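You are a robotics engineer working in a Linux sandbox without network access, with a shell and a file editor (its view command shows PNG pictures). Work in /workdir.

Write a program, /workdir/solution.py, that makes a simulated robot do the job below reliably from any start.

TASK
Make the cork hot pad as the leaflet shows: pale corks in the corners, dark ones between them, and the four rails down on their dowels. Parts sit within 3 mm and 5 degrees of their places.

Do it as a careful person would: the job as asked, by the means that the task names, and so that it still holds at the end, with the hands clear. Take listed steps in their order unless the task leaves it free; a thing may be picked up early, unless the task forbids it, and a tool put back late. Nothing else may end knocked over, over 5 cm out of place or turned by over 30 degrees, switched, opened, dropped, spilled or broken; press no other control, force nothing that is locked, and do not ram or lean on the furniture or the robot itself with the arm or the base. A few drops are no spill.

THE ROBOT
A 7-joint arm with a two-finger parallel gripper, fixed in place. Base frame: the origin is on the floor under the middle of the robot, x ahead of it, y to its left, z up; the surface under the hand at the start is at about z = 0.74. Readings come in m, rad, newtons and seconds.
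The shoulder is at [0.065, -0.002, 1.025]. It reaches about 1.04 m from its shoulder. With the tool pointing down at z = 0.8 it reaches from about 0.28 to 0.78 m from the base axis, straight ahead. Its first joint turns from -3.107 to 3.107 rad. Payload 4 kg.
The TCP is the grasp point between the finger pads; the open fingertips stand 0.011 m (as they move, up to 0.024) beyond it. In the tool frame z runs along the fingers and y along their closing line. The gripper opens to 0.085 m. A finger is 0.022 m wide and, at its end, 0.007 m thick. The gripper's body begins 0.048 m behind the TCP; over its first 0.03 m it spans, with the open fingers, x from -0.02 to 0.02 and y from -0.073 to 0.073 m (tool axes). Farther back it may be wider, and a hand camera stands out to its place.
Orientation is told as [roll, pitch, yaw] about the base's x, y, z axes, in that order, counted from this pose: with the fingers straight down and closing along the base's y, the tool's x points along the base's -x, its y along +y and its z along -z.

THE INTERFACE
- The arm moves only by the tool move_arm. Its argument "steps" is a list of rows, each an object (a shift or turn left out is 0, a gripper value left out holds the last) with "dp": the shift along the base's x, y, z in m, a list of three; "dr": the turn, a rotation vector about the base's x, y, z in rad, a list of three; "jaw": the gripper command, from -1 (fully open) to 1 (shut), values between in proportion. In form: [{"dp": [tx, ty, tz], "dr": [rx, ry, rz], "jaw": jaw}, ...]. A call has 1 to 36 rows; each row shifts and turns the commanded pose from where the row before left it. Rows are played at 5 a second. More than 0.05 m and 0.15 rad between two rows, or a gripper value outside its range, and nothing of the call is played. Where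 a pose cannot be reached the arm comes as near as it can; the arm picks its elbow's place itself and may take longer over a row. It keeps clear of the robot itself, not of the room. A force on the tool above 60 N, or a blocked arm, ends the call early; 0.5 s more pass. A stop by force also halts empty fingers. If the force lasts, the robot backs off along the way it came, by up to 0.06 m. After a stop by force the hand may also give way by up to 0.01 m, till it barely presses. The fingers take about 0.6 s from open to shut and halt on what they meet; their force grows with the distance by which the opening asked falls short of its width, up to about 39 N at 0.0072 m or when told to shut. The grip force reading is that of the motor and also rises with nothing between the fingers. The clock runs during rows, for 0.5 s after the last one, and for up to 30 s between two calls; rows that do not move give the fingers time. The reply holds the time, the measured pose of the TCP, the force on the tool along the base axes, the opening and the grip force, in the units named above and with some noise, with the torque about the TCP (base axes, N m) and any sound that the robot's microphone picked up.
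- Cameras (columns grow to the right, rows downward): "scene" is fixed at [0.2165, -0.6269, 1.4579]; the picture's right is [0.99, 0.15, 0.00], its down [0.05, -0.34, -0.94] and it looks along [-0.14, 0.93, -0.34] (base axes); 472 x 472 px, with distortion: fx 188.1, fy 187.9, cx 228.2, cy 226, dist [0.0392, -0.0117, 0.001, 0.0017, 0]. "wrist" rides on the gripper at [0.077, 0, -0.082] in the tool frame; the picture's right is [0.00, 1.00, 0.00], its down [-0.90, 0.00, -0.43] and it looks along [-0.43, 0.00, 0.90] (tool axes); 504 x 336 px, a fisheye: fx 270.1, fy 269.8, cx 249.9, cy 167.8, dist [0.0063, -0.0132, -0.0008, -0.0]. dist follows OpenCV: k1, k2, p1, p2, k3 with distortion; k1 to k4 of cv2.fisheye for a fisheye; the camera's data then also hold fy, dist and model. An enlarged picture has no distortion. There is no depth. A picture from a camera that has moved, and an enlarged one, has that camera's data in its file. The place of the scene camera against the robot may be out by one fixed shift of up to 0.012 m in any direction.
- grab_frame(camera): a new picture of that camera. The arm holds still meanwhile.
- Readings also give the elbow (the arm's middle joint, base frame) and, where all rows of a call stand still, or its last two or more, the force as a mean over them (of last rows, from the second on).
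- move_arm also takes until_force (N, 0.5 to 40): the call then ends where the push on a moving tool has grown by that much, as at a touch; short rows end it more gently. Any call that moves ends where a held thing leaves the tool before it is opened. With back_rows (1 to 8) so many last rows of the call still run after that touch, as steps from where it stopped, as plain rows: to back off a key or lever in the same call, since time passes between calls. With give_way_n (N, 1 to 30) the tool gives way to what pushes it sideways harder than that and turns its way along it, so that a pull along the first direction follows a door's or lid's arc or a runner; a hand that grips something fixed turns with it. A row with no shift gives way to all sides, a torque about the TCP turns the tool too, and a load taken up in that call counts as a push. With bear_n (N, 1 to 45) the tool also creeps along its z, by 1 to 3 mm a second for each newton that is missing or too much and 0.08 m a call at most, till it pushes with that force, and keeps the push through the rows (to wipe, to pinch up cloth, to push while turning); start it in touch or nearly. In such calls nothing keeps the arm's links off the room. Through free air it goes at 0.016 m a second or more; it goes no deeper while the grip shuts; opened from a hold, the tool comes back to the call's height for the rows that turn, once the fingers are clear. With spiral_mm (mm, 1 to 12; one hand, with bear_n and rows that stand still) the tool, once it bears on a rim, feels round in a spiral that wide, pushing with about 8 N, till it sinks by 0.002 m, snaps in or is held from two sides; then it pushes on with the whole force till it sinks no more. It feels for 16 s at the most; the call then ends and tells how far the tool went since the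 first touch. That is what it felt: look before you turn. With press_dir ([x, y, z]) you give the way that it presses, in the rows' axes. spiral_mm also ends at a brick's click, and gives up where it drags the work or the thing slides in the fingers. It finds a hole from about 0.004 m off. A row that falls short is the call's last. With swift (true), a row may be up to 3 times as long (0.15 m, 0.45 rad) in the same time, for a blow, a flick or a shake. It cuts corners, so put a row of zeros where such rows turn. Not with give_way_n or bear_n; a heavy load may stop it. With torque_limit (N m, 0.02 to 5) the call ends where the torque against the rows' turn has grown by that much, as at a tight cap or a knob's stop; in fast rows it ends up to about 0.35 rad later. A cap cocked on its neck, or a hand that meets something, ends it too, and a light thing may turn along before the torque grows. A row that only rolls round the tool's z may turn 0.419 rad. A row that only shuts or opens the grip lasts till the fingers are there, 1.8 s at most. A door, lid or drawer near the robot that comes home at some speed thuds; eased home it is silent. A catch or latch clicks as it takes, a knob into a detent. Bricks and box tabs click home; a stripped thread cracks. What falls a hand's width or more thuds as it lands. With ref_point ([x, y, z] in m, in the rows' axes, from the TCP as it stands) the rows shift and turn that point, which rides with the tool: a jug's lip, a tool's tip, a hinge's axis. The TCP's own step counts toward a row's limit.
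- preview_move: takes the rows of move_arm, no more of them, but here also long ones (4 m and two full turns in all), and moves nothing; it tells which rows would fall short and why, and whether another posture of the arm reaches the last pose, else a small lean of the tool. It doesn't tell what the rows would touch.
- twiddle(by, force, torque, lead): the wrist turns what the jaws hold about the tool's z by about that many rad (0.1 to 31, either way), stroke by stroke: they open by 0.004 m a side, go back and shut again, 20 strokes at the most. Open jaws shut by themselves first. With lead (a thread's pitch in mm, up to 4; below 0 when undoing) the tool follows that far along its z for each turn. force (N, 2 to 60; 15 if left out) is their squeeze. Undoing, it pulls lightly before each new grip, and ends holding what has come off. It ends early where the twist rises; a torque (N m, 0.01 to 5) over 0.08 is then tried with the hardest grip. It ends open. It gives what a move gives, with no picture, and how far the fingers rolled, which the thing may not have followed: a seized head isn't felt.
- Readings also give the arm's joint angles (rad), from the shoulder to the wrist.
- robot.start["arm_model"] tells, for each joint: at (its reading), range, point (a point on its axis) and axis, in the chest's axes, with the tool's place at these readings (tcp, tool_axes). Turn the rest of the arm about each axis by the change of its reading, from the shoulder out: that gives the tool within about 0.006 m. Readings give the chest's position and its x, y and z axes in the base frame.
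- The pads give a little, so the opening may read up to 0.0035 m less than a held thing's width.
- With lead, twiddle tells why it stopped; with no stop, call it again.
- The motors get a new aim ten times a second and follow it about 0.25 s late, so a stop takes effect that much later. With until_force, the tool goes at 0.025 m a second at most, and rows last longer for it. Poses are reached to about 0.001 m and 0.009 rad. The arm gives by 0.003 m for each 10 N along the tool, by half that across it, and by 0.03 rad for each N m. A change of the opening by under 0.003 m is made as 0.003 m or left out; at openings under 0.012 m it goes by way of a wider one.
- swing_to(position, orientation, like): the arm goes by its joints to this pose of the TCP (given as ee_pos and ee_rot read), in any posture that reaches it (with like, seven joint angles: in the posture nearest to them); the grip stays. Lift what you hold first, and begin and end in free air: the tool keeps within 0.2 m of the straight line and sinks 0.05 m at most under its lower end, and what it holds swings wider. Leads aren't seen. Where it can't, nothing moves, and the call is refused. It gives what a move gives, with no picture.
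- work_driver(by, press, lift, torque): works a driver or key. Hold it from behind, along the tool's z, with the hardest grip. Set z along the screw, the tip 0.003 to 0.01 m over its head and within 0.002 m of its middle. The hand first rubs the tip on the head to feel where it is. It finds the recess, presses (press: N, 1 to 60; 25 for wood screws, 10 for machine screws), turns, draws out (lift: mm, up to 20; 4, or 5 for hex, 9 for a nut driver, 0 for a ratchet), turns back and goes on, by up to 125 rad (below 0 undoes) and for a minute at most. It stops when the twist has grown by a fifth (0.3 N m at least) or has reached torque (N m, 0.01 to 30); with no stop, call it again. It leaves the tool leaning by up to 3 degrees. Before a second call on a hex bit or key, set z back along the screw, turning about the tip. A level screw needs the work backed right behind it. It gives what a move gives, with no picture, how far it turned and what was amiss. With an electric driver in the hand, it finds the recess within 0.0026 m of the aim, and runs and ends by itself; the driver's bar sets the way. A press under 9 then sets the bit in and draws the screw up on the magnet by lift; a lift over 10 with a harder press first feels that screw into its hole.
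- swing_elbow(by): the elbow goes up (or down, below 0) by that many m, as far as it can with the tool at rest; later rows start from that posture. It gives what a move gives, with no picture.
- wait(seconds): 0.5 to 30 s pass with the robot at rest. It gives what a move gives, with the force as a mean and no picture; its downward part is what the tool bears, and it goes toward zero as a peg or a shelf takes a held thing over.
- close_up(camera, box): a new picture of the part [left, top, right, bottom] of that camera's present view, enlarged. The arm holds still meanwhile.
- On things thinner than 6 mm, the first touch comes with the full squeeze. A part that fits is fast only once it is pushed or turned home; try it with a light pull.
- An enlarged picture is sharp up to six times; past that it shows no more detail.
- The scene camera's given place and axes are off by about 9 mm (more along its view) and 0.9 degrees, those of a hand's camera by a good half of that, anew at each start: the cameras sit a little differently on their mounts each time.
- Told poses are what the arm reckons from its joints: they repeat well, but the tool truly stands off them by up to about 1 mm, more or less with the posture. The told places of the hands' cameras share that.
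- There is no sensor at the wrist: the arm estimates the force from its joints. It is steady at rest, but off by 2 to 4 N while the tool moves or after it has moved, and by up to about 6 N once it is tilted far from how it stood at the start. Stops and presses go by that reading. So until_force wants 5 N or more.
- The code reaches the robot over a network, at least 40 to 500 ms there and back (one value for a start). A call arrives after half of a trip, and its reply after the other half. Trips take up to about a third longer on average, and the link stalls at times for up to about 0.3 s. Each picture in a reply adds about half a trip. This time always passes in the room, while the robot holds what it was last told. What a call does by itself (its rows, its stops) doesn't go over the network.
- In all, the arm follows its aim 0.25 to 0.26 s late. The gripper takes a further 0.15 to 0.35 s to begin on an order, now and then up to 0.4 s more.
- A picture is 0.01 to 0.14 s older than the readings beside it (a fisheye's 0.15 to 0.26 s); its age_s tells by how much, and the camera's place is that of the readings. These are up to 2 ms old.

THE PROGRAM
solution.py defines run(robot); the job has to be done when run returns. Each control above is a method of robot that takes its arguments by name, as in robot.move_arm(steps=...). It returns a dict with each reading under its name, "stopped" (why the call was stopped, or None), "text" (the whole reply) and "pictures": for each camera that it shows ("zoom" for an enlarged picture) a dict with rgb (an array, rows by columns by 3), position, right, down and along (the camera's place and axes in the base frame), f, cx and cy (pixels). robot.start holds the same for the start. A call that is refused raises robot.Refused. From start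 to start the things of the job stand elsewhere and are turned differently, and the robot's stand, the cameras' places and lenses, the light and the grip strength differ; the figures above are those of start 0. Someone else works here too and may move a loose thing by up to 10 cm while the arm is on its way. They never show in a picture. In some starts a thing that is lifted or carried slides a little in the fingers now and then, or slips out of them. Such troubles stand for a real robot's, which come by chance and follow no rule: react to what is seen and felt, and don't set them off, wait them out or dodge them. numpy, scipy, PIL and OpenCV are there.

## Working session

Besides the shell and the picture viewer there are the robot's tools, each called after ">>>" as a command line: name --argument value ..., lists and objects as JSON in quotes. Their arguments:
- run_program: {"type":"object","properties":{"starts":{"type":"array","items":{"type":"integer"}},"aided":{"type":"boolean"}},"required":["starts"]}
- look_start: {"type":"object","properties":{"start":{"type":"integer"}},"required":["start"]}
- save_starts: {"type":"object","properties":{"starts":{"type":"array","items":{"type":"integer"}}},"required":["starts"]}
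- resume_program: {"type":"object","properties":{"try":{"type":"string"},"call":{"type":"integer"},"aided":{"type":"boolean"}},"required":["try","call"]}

Start 0 reads:
time_s: 0.0
ee_pos: [0.248, 0.3872, 1.0069]
ee_rot: [0.0, 0.0, 0.002]
ft_force: [0.0, 0.0, 0.0]
wrist_torque: [0.0, 0.0, 0.0]
opening: 0.0851
finger_force: 0.1
joint angles: [1.117, 0.326, 0.0, 1.592, 0.0, 1.223, 2.026]
elbow: [0.1239, 0.119, 1.423]
chest position: [-0.0003, 0.0, 1.0247]
chest axes: [[1.0, 0.0, 0.0], [0.0, 1.0, 0.0], [0.0, 0.0, 1.0]]
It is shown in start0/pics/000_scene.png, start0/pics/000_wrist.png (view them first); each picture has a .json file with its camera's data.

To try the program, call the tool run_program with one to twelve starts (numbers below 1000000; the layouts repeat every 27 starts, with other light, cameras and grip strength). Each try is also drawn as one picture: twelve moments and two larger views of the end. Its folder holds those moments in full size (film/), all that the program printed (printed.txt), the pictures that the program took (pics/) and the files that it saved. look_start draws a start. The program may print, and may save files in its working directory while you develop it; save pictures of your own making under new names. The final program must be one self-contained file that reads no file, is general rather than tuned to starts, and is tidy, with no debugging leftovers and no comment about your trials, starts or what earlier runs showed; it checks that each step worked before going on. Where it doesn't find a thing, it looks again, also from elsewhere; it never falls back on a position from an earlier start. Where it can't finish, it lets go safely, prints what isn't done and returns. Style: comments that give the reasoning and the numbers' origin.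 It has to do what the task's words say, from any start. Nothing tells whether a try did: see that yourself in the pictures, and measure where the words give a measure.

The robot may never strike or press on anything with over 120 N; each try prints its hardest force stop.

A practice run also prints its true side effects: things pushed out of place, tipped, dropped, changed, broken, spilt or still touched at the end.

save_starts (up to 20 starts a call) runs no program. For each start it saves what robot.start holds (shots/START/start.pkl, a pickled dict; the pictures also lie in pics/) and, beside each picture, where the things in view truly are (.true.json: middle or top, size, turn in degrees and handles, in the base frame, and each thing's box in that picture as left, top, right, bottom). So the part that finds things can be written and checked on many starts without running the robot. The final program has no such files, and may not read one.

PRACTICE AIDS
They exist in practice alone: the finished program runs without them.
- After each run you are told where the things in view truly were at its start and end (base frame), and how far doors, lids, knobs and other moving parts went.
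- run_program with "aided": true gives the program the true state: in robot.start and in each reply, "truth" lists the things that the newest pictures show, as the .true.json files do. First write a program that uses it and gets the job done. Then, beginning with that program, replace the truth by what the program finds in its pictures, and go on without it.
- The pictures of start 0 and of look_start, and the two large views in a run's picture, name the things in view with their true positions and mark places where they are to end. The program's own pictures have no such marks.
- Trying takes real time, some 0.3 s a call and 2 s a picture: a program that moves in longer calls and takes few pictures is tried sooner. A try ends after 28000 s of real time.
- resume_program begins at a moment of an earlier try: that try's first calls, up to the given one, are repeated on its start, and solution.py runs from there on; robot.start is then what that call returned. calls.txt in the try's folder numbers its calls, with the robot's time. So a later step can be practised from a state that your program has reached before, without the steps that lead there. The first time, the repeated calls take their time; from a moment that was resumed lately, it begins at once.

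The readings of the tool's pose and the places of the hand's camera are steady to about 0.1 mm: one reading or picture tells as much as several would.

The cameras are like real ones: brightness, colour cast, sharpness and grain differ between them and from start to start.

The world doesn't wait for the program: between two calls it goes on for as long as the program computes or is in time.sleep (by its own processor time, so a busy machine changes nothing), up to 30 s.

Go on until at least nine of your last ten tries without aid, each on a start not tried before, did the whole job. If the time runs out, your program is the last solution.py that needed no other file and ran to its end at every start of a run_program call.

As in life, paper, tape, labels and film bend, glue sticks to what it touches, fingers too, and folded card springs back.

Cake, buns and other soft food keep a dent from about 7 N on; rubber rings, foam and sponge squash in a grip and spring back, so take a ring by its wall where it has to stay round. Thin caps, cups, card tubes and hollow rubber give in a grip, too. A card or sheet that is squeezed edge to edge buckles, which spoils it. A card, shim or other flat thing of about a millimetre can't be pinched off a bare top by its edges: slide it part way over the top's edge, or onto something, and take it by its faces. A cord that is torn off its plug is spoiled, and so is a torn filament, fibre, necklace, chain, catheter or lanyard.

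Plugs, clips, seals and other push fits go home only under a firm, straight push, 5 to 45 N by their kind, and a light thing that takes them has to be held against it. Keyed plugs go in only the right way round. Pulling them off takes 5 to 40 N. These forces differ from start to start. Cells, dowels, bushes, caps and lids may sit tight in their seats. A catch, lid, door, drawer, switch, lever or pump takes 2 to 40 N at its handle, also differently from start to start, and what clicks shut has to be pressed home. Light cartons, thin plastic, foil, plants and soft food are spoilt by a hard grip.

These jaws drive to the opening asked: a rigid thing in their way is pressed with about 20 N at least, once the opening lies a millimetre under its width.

```bash
cd /workdir; ls -laR . | head -50; cat start0/pics/*.json; nproc; free -g; python3 -c "import cv2, scipy, numpy; print(cv2.__version__, scipy.__version__, numpy.__version__)"; python3 --version; pip list 2>/dev/null
```

```text
.:
total 16
drwxr-xr-x  4 agent agent 4096 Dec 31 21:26 .
drwxr-xr-x 22 root  root  4096 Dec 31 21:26 ..
drwxr-xr-x  2 agent agent 4096 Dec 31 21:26 pics
drwxr-xr-x  3 agent agent 4096 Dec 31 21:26 start0

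./pics:
total 8
drwxr-xr-x 2 agent agent 4096 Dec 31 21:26 .
drwxr-xr-x 4 agent agent 4096 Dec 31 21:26 ..

./start0:
total 12
drwxr-xr-x 3 agent agent 4096 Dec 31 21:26 .
drwxr-xr-x 4 agent agent 4096 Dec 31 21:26 ..
drwxr-xr-x 2 agent agent 4096 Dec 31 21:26 pics

./start0/pics:
total 592
drwxr-xr-x 2 agent agent   4096 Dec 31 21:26 .
drwxr-xr-x 3 agent agent   4096 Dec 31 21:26 ..
-rw-r--r-- 1 agent agent    275 Jan  1  1970 000_scene.json
-rw-r--r-- 1 agent agent 340834 Jan  1  1970 000_scene.png
-rw-r--r-- 1 agent agent    270 Jan  1  1970 000_wrist.json
-rw-r--r-- 1 agent agent 245540 Jan  1  1970 000_wrist.png
{"position": [0.2165, -0.6269, 1.4579], "right": [0.9891, 0.1474, 0.0], "down": [0.0499, -0.3352, -0.9408], "along": [-0.1387, 0.9306, -0.3389], "f": 188.1, "cx": 228.2, "cy": 226.0, "fy": 187.9, "dist": [0.0392, -0.0117, 0.001, 0.0017, 0], "model": "radial", "age_s": 0.025}{"position": [0.1716, 0.3873, 1.0886], "right": [-0.0003, 1.0, 0.0002], "down": [0.9027, 0.0001, 0.4301], "along": [0.4301, 0.0003, -0.9027], "f": 270.1, "cx": 249.9, "cy": 167.8, "fy": 269.8, "dist": [0.0063, -0.0132, -0.0008, -0.0], "model": "fisheye", "age_s": 0.199}2
               total        used        free      shared  buff/cache   available
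Mem:               3           0           3           0           0           3
Swap:              0           0           0
4.12.0 1.16.1 2.3.5
Python 3.13.15
```

View /workdir/start0/pics/000_scene.png

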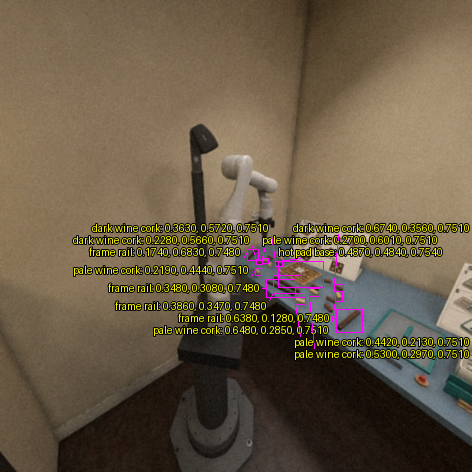

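View /workdir/start0/pics/000_wrist.png

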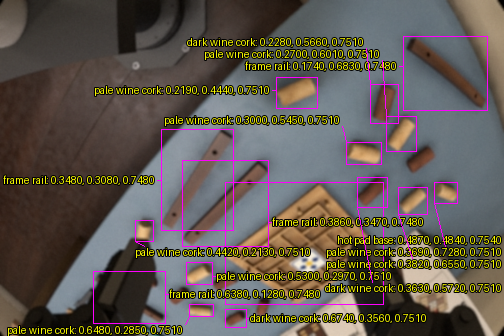

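>>> save_starts --starts '[0,1,2,3,4,5,6,7,8,9,10,11,12,13]'

```text
shots/0: start.pkl, pics/000_scene.true.json, pics/000_wrist.true.json
shots/1: start.pkl, pics/000_scene.true.json, pics/000_wrist.true.json
shots/2: start.pkl, pics/000_scene.true.json, pics/000_wrist.true.json
shots/3: start.pkl, pics/000_scene.true.json, pics/000_wrist.true.json
shots/4: start.pkl, pics/000_scene.true.json, pics/000_wrist.true.json
shots/5: start.pkl, pics/000_scene.true.json, pics/000_wrist.true.json
shots/6: start.pkl, pics/000_scene.true.json, pics/000_wrist.true.json
shots/7: start.pkl, pics/000_scene.true.json, pics/000_wrist.true.json
shots/8: start.pkl, pics/000_scene.true.json, pics/000_wrist.true.json
shots/9: start.pkl, pics/000_scene.true.json, pics/000_wrist.true.json
shots/10: start.pkl, pics/000_scene.true.json, pics/000_wrist.true.json
shots/11: start.pkl, pics/000_scene.true.json, pics/000_wrist.true.json
shots/12: start.pkl, pics/000_scene.true.json, pics/000_wrist.true.json
shots/13: start.pkl, pics/000_scene.true.json, pics/000_wrist.true.json
```

>>> look_start --start 1

```text
time_s: 0.0
ee_pos: [0.4108, 0.2969, 1.0773]
ee_rot: [0.0, 0.0, 0.0]
ft_force: [0.0, 0.0, 0.0]
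wrist_torque: [0.0, 0.0, 0.0]
opening: 0.0851
finger_force: 0.1
joint angles: [0.658, 0.36, -0.065, 1.316, 0.023, 1.468, 2.423]
elbow: [0.1802, 0.0861, 1.419]
chest position: [-0.0001, -0.0001, 1.0247]
chest axes: [[1.0, 0.0, 0.0], [0.0, 1.0, 0.0], [0.0, 0.0, 1.0]]
pictures: runs/002_start1/pics/000_scene.png, runs/002_start1/pics/000_wrist.png
```

```bash
cd /workdir; cat shots/0/pics/000_scene.true.json; echo; cat shots/0/pics/000_wrist.true.json; echo; python3 -c "
import pickle
d=pickle.load(open('shots/0/start.pkl','rb'))
for k,v in d.items():
    if k=='pictures':
        for c,p in v.items():
            print(c,{a:(b if a!='rgb' else b.shape) for a,b in p.items()})
    else: print(k,repr(v))
"; ls -R shots/0 runs
```

```text
{"time_s": 0.0, "things": [{"name": "hot pad base", "centre": [0.487, 0.484, 0.754], "size": [0.196, 0.196, 0.028], "yaw": -46.0, "tilt": 0, "foot_top_z": [0.74, 0.768], "box": [278, 261, 323, 287]}, {"name": "frame rail", "centre": [0.386, 0.347, 0.748], "size": [0.176, 0.018, 0.016], "yaw": -42.0, "tilt": 0, "foot_top_z": [0.74, 0.756], "box": [273, 275, 301, 293]}, {"name": "frame rail", "centre": [0.348, 0.308, 0.748], "size": [0.176, 0.018, 0.016], "yaw": 146.0, "tilt": 0, "foot_top_z": [0.74, 0.756], "box": [266, 279, 295, 297]}, {"name": "frame rail", "centre": [0.174, 0.683, 0.748], "size": [0.176, 0.018, 0.016], "yaw": 68.0, "tilt": 0, "foot_top_z": [0.74, 0.756], "box": [247, 249, 258, 260]}, {"name": "frame rail", "centre": [0.638, 0.128, 0.748], "size": [0.176, 0.018, 0.016], "yaw": -137.0, "tilt": 0, "foot_top_z": [0.74, 0.756], "box": [336, 309, 362, 332]}, {"name": "pale wine cork", "centre": [0.648, 0.285, 0.751], "size": [0.045, 0.021, 0.021], "yaw": -95.0, "tilt": 0, "foot_top_z": [0.74, 0.761], "box": [335, 291, 342, 301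]}, {"name": "pale wine cork", "centre": [0.3, 0.545, 0.751], "size": [0.045, 0.021, 0.021], "yaw": -101.0, "tilt": 0, "foot_top_z": [0.74, 0.761]}, {"name": "pale wine cork", "centre": [0.369, 0.728, 0.751], "size": [0.045, 0.021, 0.021], "yaw": 72.0, "tilt": 0, "foot_top_z": [0.74, 0.761]}, {"name": "pale wine cork", "centre": [0.442, 0.213, 0.751], "size": [0.045, 0.021, 0.021], "yaw": -20.0, "tilt": 0, "foot_top_z": [0.74, 0.761], "box": [295, 297, 305, 304]}, {"name": "pale wine cork", "centre": [0.27, 0.601, 0.751], "size": [0.045, 0.021, 0.021], "yaw": -29.0, "tilt": 0, "foot_top_z": [0.74, 0.761], "box": [262, 258, 268, 263]}, {"name": "pale wine cork", "centre": [0.219, 0.444, 0.751], "size": [0.045, 0.021, 0.021], "yaw": -65.0, "tilt": 0, "foot_top_z": [0.74, 0.761], "box": [255, 268, 261, 275]}, {"name": "pale wine cork", "centre": [0.382, 0.655, 0.751], "size": [0.045, 0.021, 0.021], "yaw": -44.0, "tilt": 0, "foot_top_z": [0.74, 0.761]}, {"name": "pale wine cork", "centre": [0.53, 0.297, 0.751], "size": [0.045, 0.021, 0.021], "yaw": -52.0, "tilt": 0, "foot_top_z": [0.74, 0.761], "box": [309, 288, 319, 296]}, {"name": "dark wine cork", "centre": [0.674, 0.356, 0.751], "size": [0.045, 0.021, 0.021], "yaw": -45.0, "tilt": 0, "foot_top_z": [0.74, 0.761], "box": [334, 284, 343, 291]}, {"name": "dark wine cork", "centre": [0.363, 0.572, 0.751], "size": [0.045, 0.021, 0.021], "yaw": 138.0, "tilt": 0, "foot_top_z": [0.74, 0.761], "box": [275, 261, 282, 266]}, {"name": "dark wine cork", "centre": [0.228, 0.566, 0.751], "size": [0.045, 0.021, 0.021], "yaw": -10.0, "tilt": 0, "foot_top_z": [0.74, 0.761], "box": [256, 260, 262, 264]}]}
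{"time_s": 0.0, "things": [{"name": "hot pad base", "centre": [0.487, 0.484, 0.754], "size": [0.196, 0.196, 0.028], "yaw": -46.0, "tilt": 0, "foot_top_z": [0.74, 0.768], "box": [225, 182, 383, 304]}, {"name": "frame rail", "centre": [0.386, 0.347, 0.748], "size": [0.176, 0.018, 0.016], "yaw": -42.0, "tilt": 0, "foot_top_z": [0.74, 0.756], "box": [182, 160, 268, 246]}, {"name": "frame rail", "centre": [0.348, 0.308, 0.748], "size": [0.176, 0.018, 0.016], "yaw": 146.0, "tilt": 0, "foot_top_z": [0.74, 0.756], "box": [161, 129, 233, 230]}, {"name": "frame rail", "centre": [0.174, 0.683, 0.748], "size": [0.176, 0.018, 0.016], "yaw": 68.0, "tilt": 0, "foot_top_z": [0.74, 0.756], "box": [403, 36, 487, 110]}, {"name": "frame rail", "centre": [0.638, 0.128, 0.748], "size": [0.176, 0.018, 0.016], "yaw": -137.0, "tilt": 0, "foot_top_z": [0.74, 0.756], "box": [93, 271, 165, 323]}, {"name": "pale wine cork", "centre": [0.648, 0.285, 0.751], "size": [0.045, 0.021, 0.021], "yaw": -95.0, "tilt": 0, "foot_top_z": [0.74, 0.761], "box": [189, 304, 213, 316]}, {"name": "pale wine cork", "centre": [0.3, 0.545, 0.751], "size": [0.045, 0.021, 0.021], "yaw": -101.0, "tilt": 0, "foot_top_z": [0.74, 0.761], "box": [346, 142, 381, 164]}, {"name": "pale wine cork", "centre": [0.369, 0.728, 0.751], "size": [0.045, 0.021, 0.021], "yaw": 72.0, "tilt": 0, "foot_top_z": [0.74, 0.761], "box": [434, 182, 457, 203]}, {"name": "pale wine cork", "centre": [0.442, 0.213, 0.751], "size": [0.045, 0.021, 0.021], "yaw": -20.0, "tilt": 0, "foot_top_z": [0.74, 0.761], "box": [135, 220, 153, 241]}, {"name": "pale wine cork", "centre": [0.27, 0.601, 0.751], "size": [0.045, 0.021, 0.021], "yaw": -29.0, "tilt": 0, "foot_top_z": [0.74, 0.761], "box": [386, 116, 416, 151]}, {"name": "pale wine cork", "centre": [0.219, 0.444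, 0.751], "size": [0.045, 0.021, 0.021], "yaw": -65.0, "tilt": 0, "foot_top_z": [0.74, 0.761], "box": [276, 77, 317, 108]}, {"name": "pale wine cork", "centre": [0.382, 0.655, 0.751], "size": [0.045, 0.021, 0.021], "yaw": -44.0, "tilt": 0, "foot_top_z": [0.74, 0.761], "box": [398, 187, 427, 214]}, {"name": "pale wine cork", "centre": [0.53, 0.297, 0.751], "size": [0.045, 0.021, 0.021], "yaw": -52.0, "tilt": 0, "foot_top_z": [0.74, 0.761], "box": [186, 262, 212, 284]}, {"name": "dark wine cork", "centre": [0.674, 0.356, 0.751], "size": [0.045, 0.021, 0.021], "yaw": -45.0, "tilt": 0, "foot_top_z": [0.74, 0.761], "box": [225, 309, 246, 327]}, {"name": "dark wine cork", "centre": [0.363, 0.572, 0.751], "size": [0.045, 0.021, 0.021], "yaw": 138.0, "tilt": 0, "foot_top_z": [0.74, 0.761], "box": [357, 177, 387, 207]}, {"name": "dark wine cork", "centre": [0.228, 0.566, 0.751], "size": [0.045, 0.021, 0.021], "yaw": -10.0, "tilt": 0, "foot_top_z": [0.74, 0.761], "box": [370, 84, 398, 123]}]}
stopped None
text 'time_s: 0.0\nee_pos: [0.248, 0.3872, 1.0069]\nee_rot: [0.0, 0.0, 0.002]\nft_force: [0.0, 0.0, 0.0]\nwrist_torque: [0.0, 0.0, 0.0]\nopening: 0.0851\nfinger_force: 0.1\njoint angles: [1.117, 0.326, 0.0, 1.592, 0.0, 1.223, 2.026]\nelbow: [0.1239, 0.119, 1.423]\nchest position: [-0.0003, 0.0, 1.0247]\nchest axes: [[1.0, 0.0, 0.0], [0.0, 1.0, 0.0], [0.0, 0.0, 1.0]]'
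time_s 0.0
ee_pos [0.248, 0.3872, 1.0069]
ee_rot [0.0, 0.0, 0.002]
ft_force [0.0, 0.0, 0.0]
wrist_torque [0.0, 0.0, 0.0]
opening 0.0851
finger_force 0.1
joint angles [1.117, 0.326, 0.0, 1.592, 0.0, 1.223, 2.026]
elbow [0.1239, 0.119, 1.423]
chest position [-0.0003, 0.0, 1.0247]
chest axes [[1.0, 0.0, 0.0], [0.0, 1.0, 0.0], [0.0, 0.0, 1.0]]
scene {'position': array([ 0.2165, -0.6269,  1.4579]), 'right': array([0.9891, 0.1474, 0.    ]), 'down': array([ 0.0499, -0.3352, -0.9408]), 'along': array([-0.1387,  0.9306, -0.3389]), 'f': 188.1, 'cx': 228.2, 'cy': 226.0, 'fy': 187.9, 'dist': array([ 0.0392, -0.0117,  0.001 ,  0.0017,  0.    ]), 'model': 'radial', 'age_s': 0.025, 'rgb': (472, 472, 3)}
wrist {'position': array([0.1716, 0.3873, 1.0886]), 'right': array([-3.e-04,  1.e+00,  2.e-04]), 'down': array([9.027e-01, 1.000e-04, 4.301e-01]), 'along': array([ 4.301e-01,  3.000e-04, -9.027e-01]), 'f': 270.1, 'cx': 249.9, 'cy': 167.8, 'fy': 269.8, 'dist': array([ 0.0063, -0.0132, -0.0008, -0.    ]), 'model': 'fisheye', 'age_s': 0.199, 'rgb': (336, 504, 3)}
arm_model {'at': [1.11631, 0.32603, 0.00052, 1.59191, -0.00035, 1.22365, 2.02685], 'range': [[-3.05433, 3.05433], [-2.19911, 2.19911], [-3.05433, 3.05433], [0.03491, 2.53073], [-3.05433, 3.05433], [-2.04204, 2.04204], [-3.05433, 3.05433]], 'point': [[0.06, 0.0, -0.1284], [0.0648, -0.0024, 0.0], [0.1001, 0.0554, 0.1993], [0.124, 0.1187, 0.3986], [0.2044, 0.2976, 0.3277], [0.248, 0.3871, 0.2916], [0.2478, 0.3872, 0.1242]], 'axis': [[0.0, 0.0, 1.0], [-0.8985, 0.4389, 0.0], [-0.1406, -0.2877, -0.9473], [-0.8983, 0.4395, -0.0002], [-0.4133, -0.8446, 0.3402], [-0.8982, 0.4396, 0.0001], [0.0001, -0.0001, 1.0]], 'slides': [False, False, False, False, False, False, False], 'tcp': [0.2478, 0.3872, -0.0179], 'tool_axes': [[-1.0, -0.001, 0.0001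], [-0.001, 1.0, 0.0001], [-0.0001, 0.0001, -1.0]]}
runs:
002_start1

runs/002_start1:
pics

runs/002_start1/pics:
000_scene.json
000_scene.png
000_wrist.json
000_wrist.png

shots/0:
pics
start.pkl

shots/0/pics:
000_scene.json
000_scene.png
000_scene.true.json
000_wrist.json
000_wrist.png
000_wrist.true.json
```

View /workdir/runs/002_start1/pics/000_wrist.png

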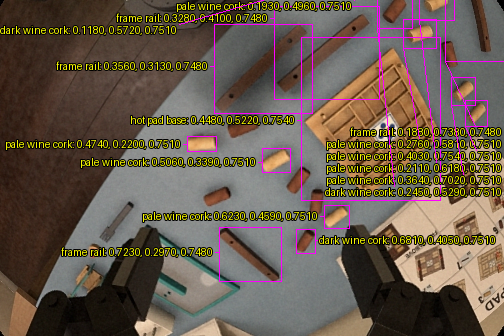

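View /workdir/runs/002_start1/pics/000_scene.png

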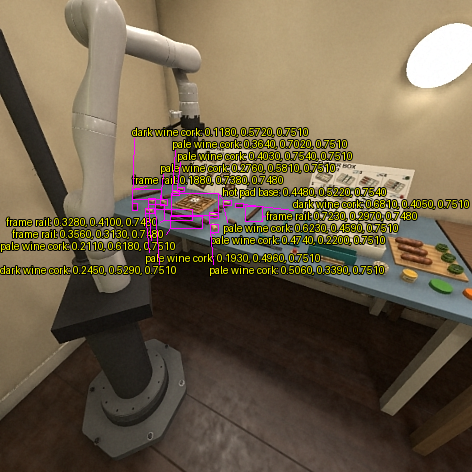

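```bash
cd /workdir; mkdir -p v; cat > mont.py <<'E'
import pickle,sys,cv2,numpy as np
def load(s): return pickle.load(open(f'shots/{s}/start.pkl','rb'))
cam=sys.argv[1]; sc=float(sys.argv[2]); cols=int(sys.argv[3]); out=sys.argv[4]
ims=[]
for s in sys.argv[5:]:
    im=load(s)['pictures'][cam]['rgb'][:,:,::-1].copy()
    im=cv2.resize(im,None,fx=sc,fy=sc,interpolation=cv2.INTER_CUBIC)
    cv2.putText(im,s,(5,20),0,0.7,(0,255,0),2)
    ims.append(im)
while len(ims)%cols: ims.append(ims[0]*0)
cv2.imwrite(out,np.vstack([np.hstack(ims[i:i+cols]) for i in range(0,len(ims),cols)]))
E
python3 mont.py wrist 1.5 2 v/a.png 0 1 2 3 4 5; python3 mont.py scene 1 3 v/b.png 2 3 4 5 6 7
```

```text
(no output)
```

View /workdir/v/a.png

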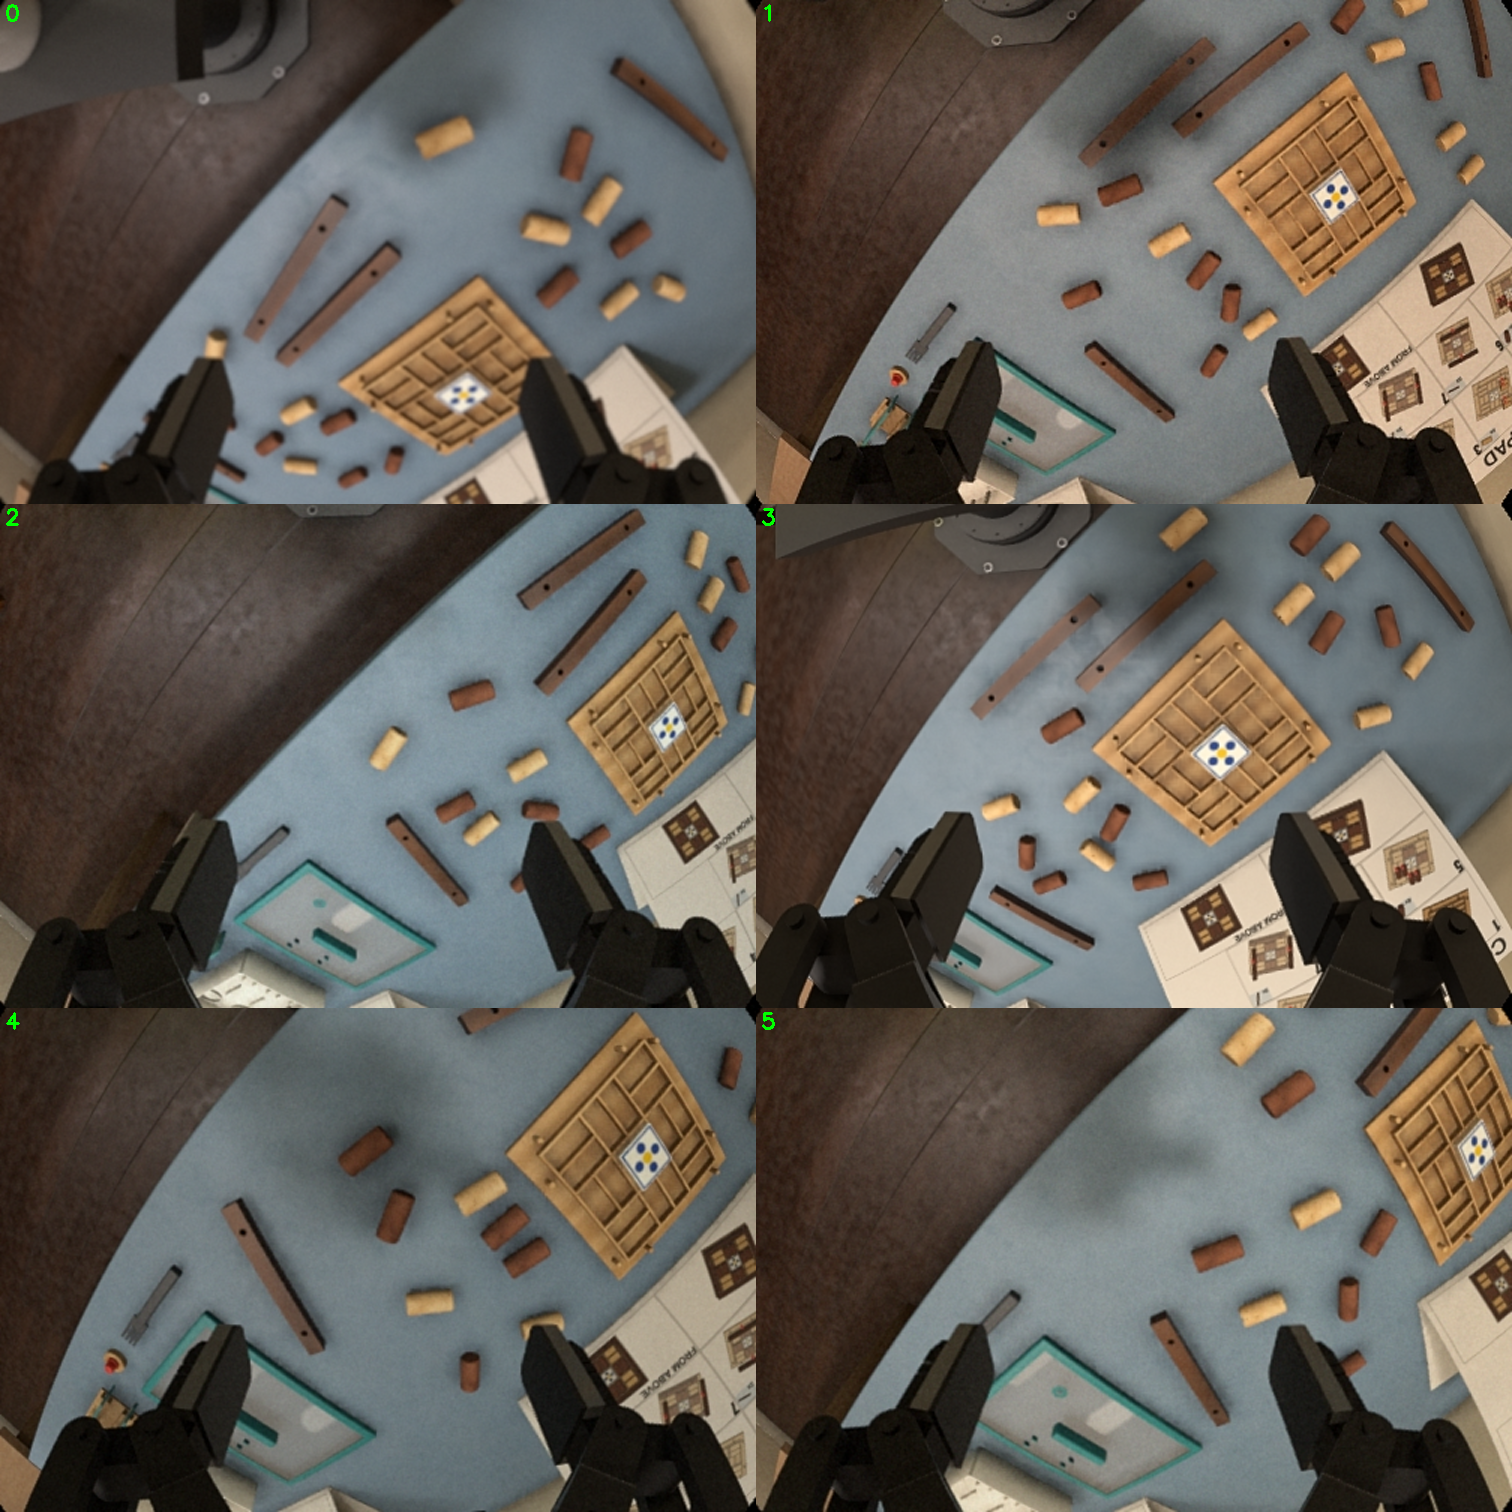

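View /workdir/v/b.png

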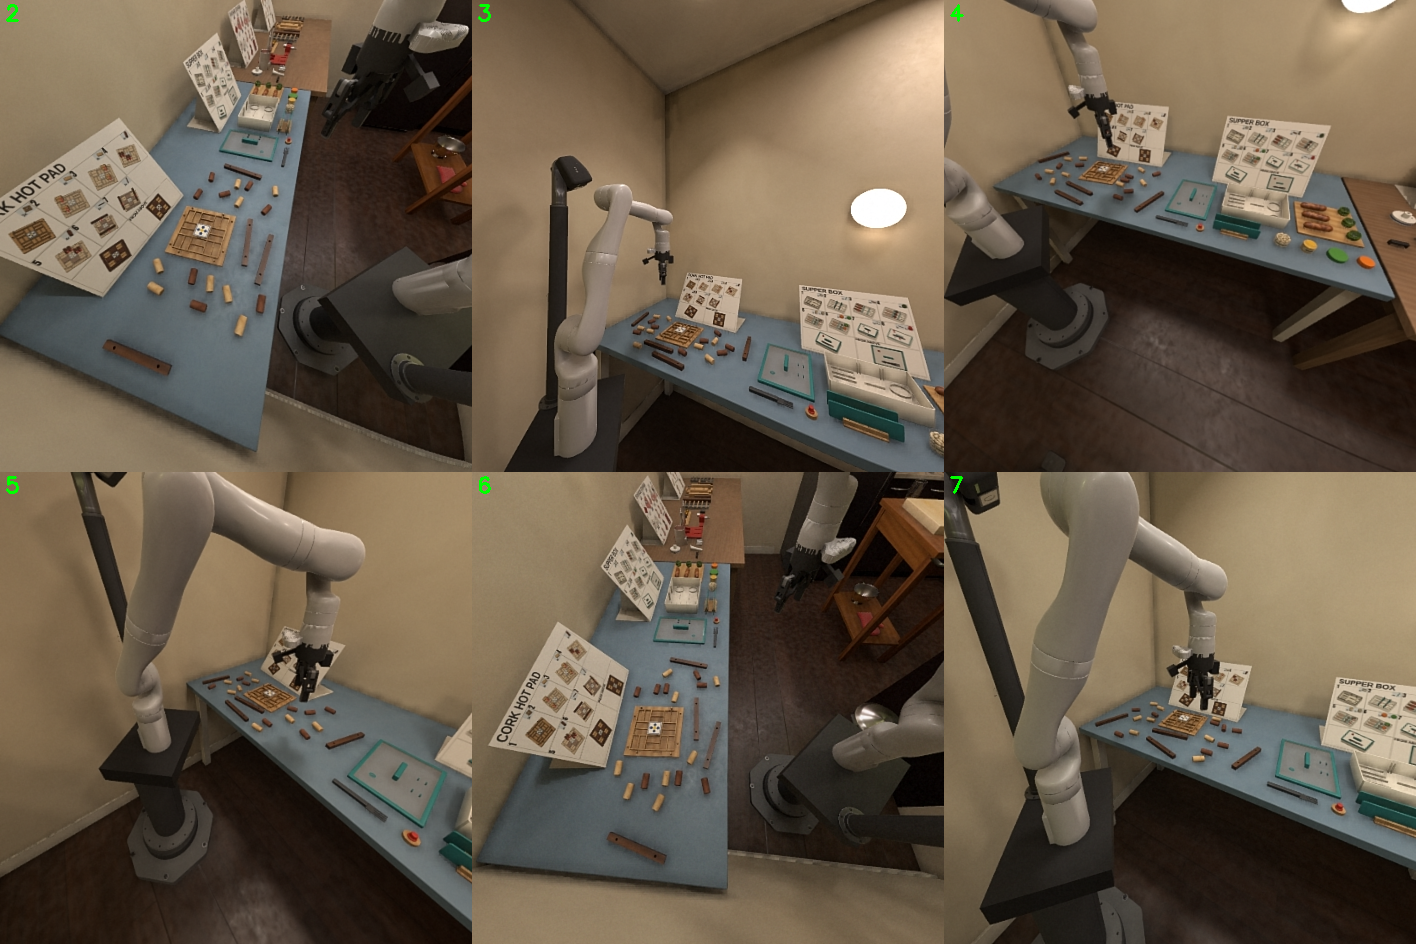

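```bash
cd /workdir; cat > solution.py <<'E'
import numpy as np
def run(robot):
    r=robot.close_up(camera='scene', box=[0,140,170,310])
    print(r['text'])
    print({k:v for k,v in r['pictures']['zoom'].items() if k!='rgb'}, r['pictures']['zoom']['rgb'].shape)
    r=robot.close_up(camera='scene', box=[20,190,110,280])
    r=robot.close_up(camera='scene', box=[60,150,150,240])
    r=robot.close_up(camera='scene', box=[80,200,170,290])
    r=robot.close_up(camera='scene', box=[140,220,220,300])
    r=robot.grab_frame(camera='wrist')
    print(r['text'])
    print(r.keys())
    print([a for a in dir(robot) if not a.startswith('_')])
E
```

```text
(no output)
```

>>> run_program --starts '[6]' --aided true

```text
start 6: the program ran to its end; ended at 1 s after 6 calls; force stops 0; side effects: none; picture: runs/003_start6/film.png
truly, at the start (base frame, m): hot pad base middle [0.567, 0.453, 0.754], turned -43.0 degrees; frame rail middle [0.504, 0.306, 0.748], turned -40.0 degrees; frame rail middle [0.387, 0.327, 0.748], turned -58.0 degrees; frame rail middle [0.31, 0.688, 0.748], turned 32.0 degrees; frame rail middle [0.741, 0.156, 0.748], turned 35.0 degrees; pale wine cork middle [0.755, 0.265, 0.751], turned -87.0 degrees; pale wine cork middle [0.401, 0.521, 0.751], turned -46.0 degrees; pale wine cork middle [0.449, 0.633, 0.751], turned -51.0 degrees; pale wine cork middle [0.579, 0.13, 0.751], turned -30.0 degrees; pale wine cork middle [0.36, 0.578, 0.751], turned -64.0 degrees; pale wine cork middle [0.397, 0.413, 0.751], turned 111.0 degrees; pale wine cork middle [0.534, 0.625, 0.751], turned -40.0 degrees; pale wine cork middle [0.632, 0.313, 0.751], turned -53.0 degrees; dark wine cork middle [0.756, 0.418, 0.751], turned -47.0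 degrees; dark wine cork middle [0.375, 0.489, 0.751], turned -45.0 degrees; dark wine cork middle [0.3, 0.436, 0.751], turned -29.0 degrees
truly, at the end (base frame, m): hot pad base middle [0.567, 0.453, 0.754], turned -43.0 degrees; frame rail middle [0.504, 0.306, 0.748], turned -40.0 degrees; frame rail middle [0.387, 0.327, 0.748], turned -58.0 degrees; frame rail middle [0.31, 0.688, 0.748], turned 32.0 degrees; frame rail middle [0.741, 0.156, 0.748], turned 35.0 degrees; pale wine cork middle [0.755, 0.265, 0.751], turned -87.0 degrees; pale wine cork middle [0.401, 0.521, 0.751], turned -46.0 degrees; pale wine cork middle [0.449, 0.633, 0.751], turned -51.0 degrees; pale wine cork middle [0.579, 0.13, 0.751], turned -30.0 degrees; pale wine cork middle [0.36, 0.578, 0.751], turned -64.0 degrees; pale wine cork middle [0.397, 0.413, 0.751], turned 111.0 degrees; pale wine cork middle [0.534, 0.625, 0.751], turned -40.0 degrees; pale wine cork middle [0.632, 0.313, 0.751], turned -53.0 degrees; dark wine cork middle [0.756, 0.418, 0.751], turned -47.0 degrees; dark wine cork middle [0.375, 0.489, 0.751], turned -45.0 degrees; dark wine cork middle [0.3, 0.436, 0.751], turned -29.0 degrees
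2.80 times; it has an f, cx and cy of its own
{'position': array([0.2293, 0.492 , 1.4447]), 'right': array([-0.6516, -0.7586,  0.    ]), 'down': array([-0.6595,  0.5665, -0.494 ]), 'along': array([ 0.3747, -0.3219, -0.8695]), 'f': 541.7, 'cx': 627.9, 'cy': 239.0, 'age_s': 0.029} (472, 472, 3)
taken
dict_keys(['stopped', 'text', 'taken', 'truth', 'pictures'])
['Refused', 'start']
```

>>> save_starts --starts '[14,15,16,17,18,19,20,21,22,23,24,25,26]'

```text
shots/14: start.pkl, pics/000_scene.true.json, pics/000_wrist.true.json
shots/15: start.pkl, pics/000_scene.true.json, pics/000_wrist.true.json
shots/16: start.pkl, pics/000_scene.true.json, pics/000_wrist.true.json
shots/17: start.pkl, pics/000_scene.true.json, pics/000_wrist.true.json
shots/18: start.pkl, pics/000_scene.true.json, pics/000_wrist.true.json
shots/19: start.pkl, pics/000_scene.true.json, pics/000_wrist.true.json
shots/20: start.pkl, pics/000_scene.true.json, pics/000_wrist.true.json
shots/21: start.pkl, pics/000_scene.true.json, pics/000_wrist.true.json
shots/22: start.pkl, pics/000_scene.true.json, pics/000_wrist.true.json
shots/23: start.pkl, pics/000_scene.true.json, pics/000_wrist.true.json
shots/24: start.pkl, pics/000_scene.true.json, pics/000_wrist.true.json
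shots/25: start.pkl, pics/000_scene.true.json, pics/000_wrist.true.json
shots/26: start.pkl, pics/000_scene.true.json, pics/000_wrist.true.json
```

```bash
cd /workdir; ls -R runs/003_start6; cd runs/003_start6/pics; python3 -c "
import cv2,glob,numpy as np
fs=sorted(glob.glob('*zoom*.png'));print(fs)
ims=[cv2.resize(cv2.imread(f),(708,708),interpolation=cv2.INTER_CUBIC) for f in fs]
cv2.imwrite('/workdir/v/a.png',np.vstack([np.hstack(ims[0:2]),np.hstack(ims[2:4])]))
cv2.imwrite('/workdir/v/b.png',ims[4])
"
```

```text
runs/003_start6:
calls.txt
film
film.png
pics
printed.txt
solution.py

runs/003_start6/film:
00_0s.png
01_0s.png
02_0s.png
03_0s.png
04_0s.png
05_0s.png
06_1s.png
07_1s.png
08_1s.png
09_1s.png
10_1s.png
11_1s.png

runs/003_start6/pics:
000_scene.json
000_scene.png
000_wrist.json
000_wrist.png
001_zoom.json
001_zoom.png
002_zoom.json
002_zoom.png
003_zoom.json
003_zoom.png
004_zoom.json
004_zoom.png
005_zoom.json
005_zoom.png
006_wrist.json
006_wrist.png
['001_zoom.png', '002_zoom.png', '003_zoom.png', '004_zoom.png', '005_zoom.png']
```

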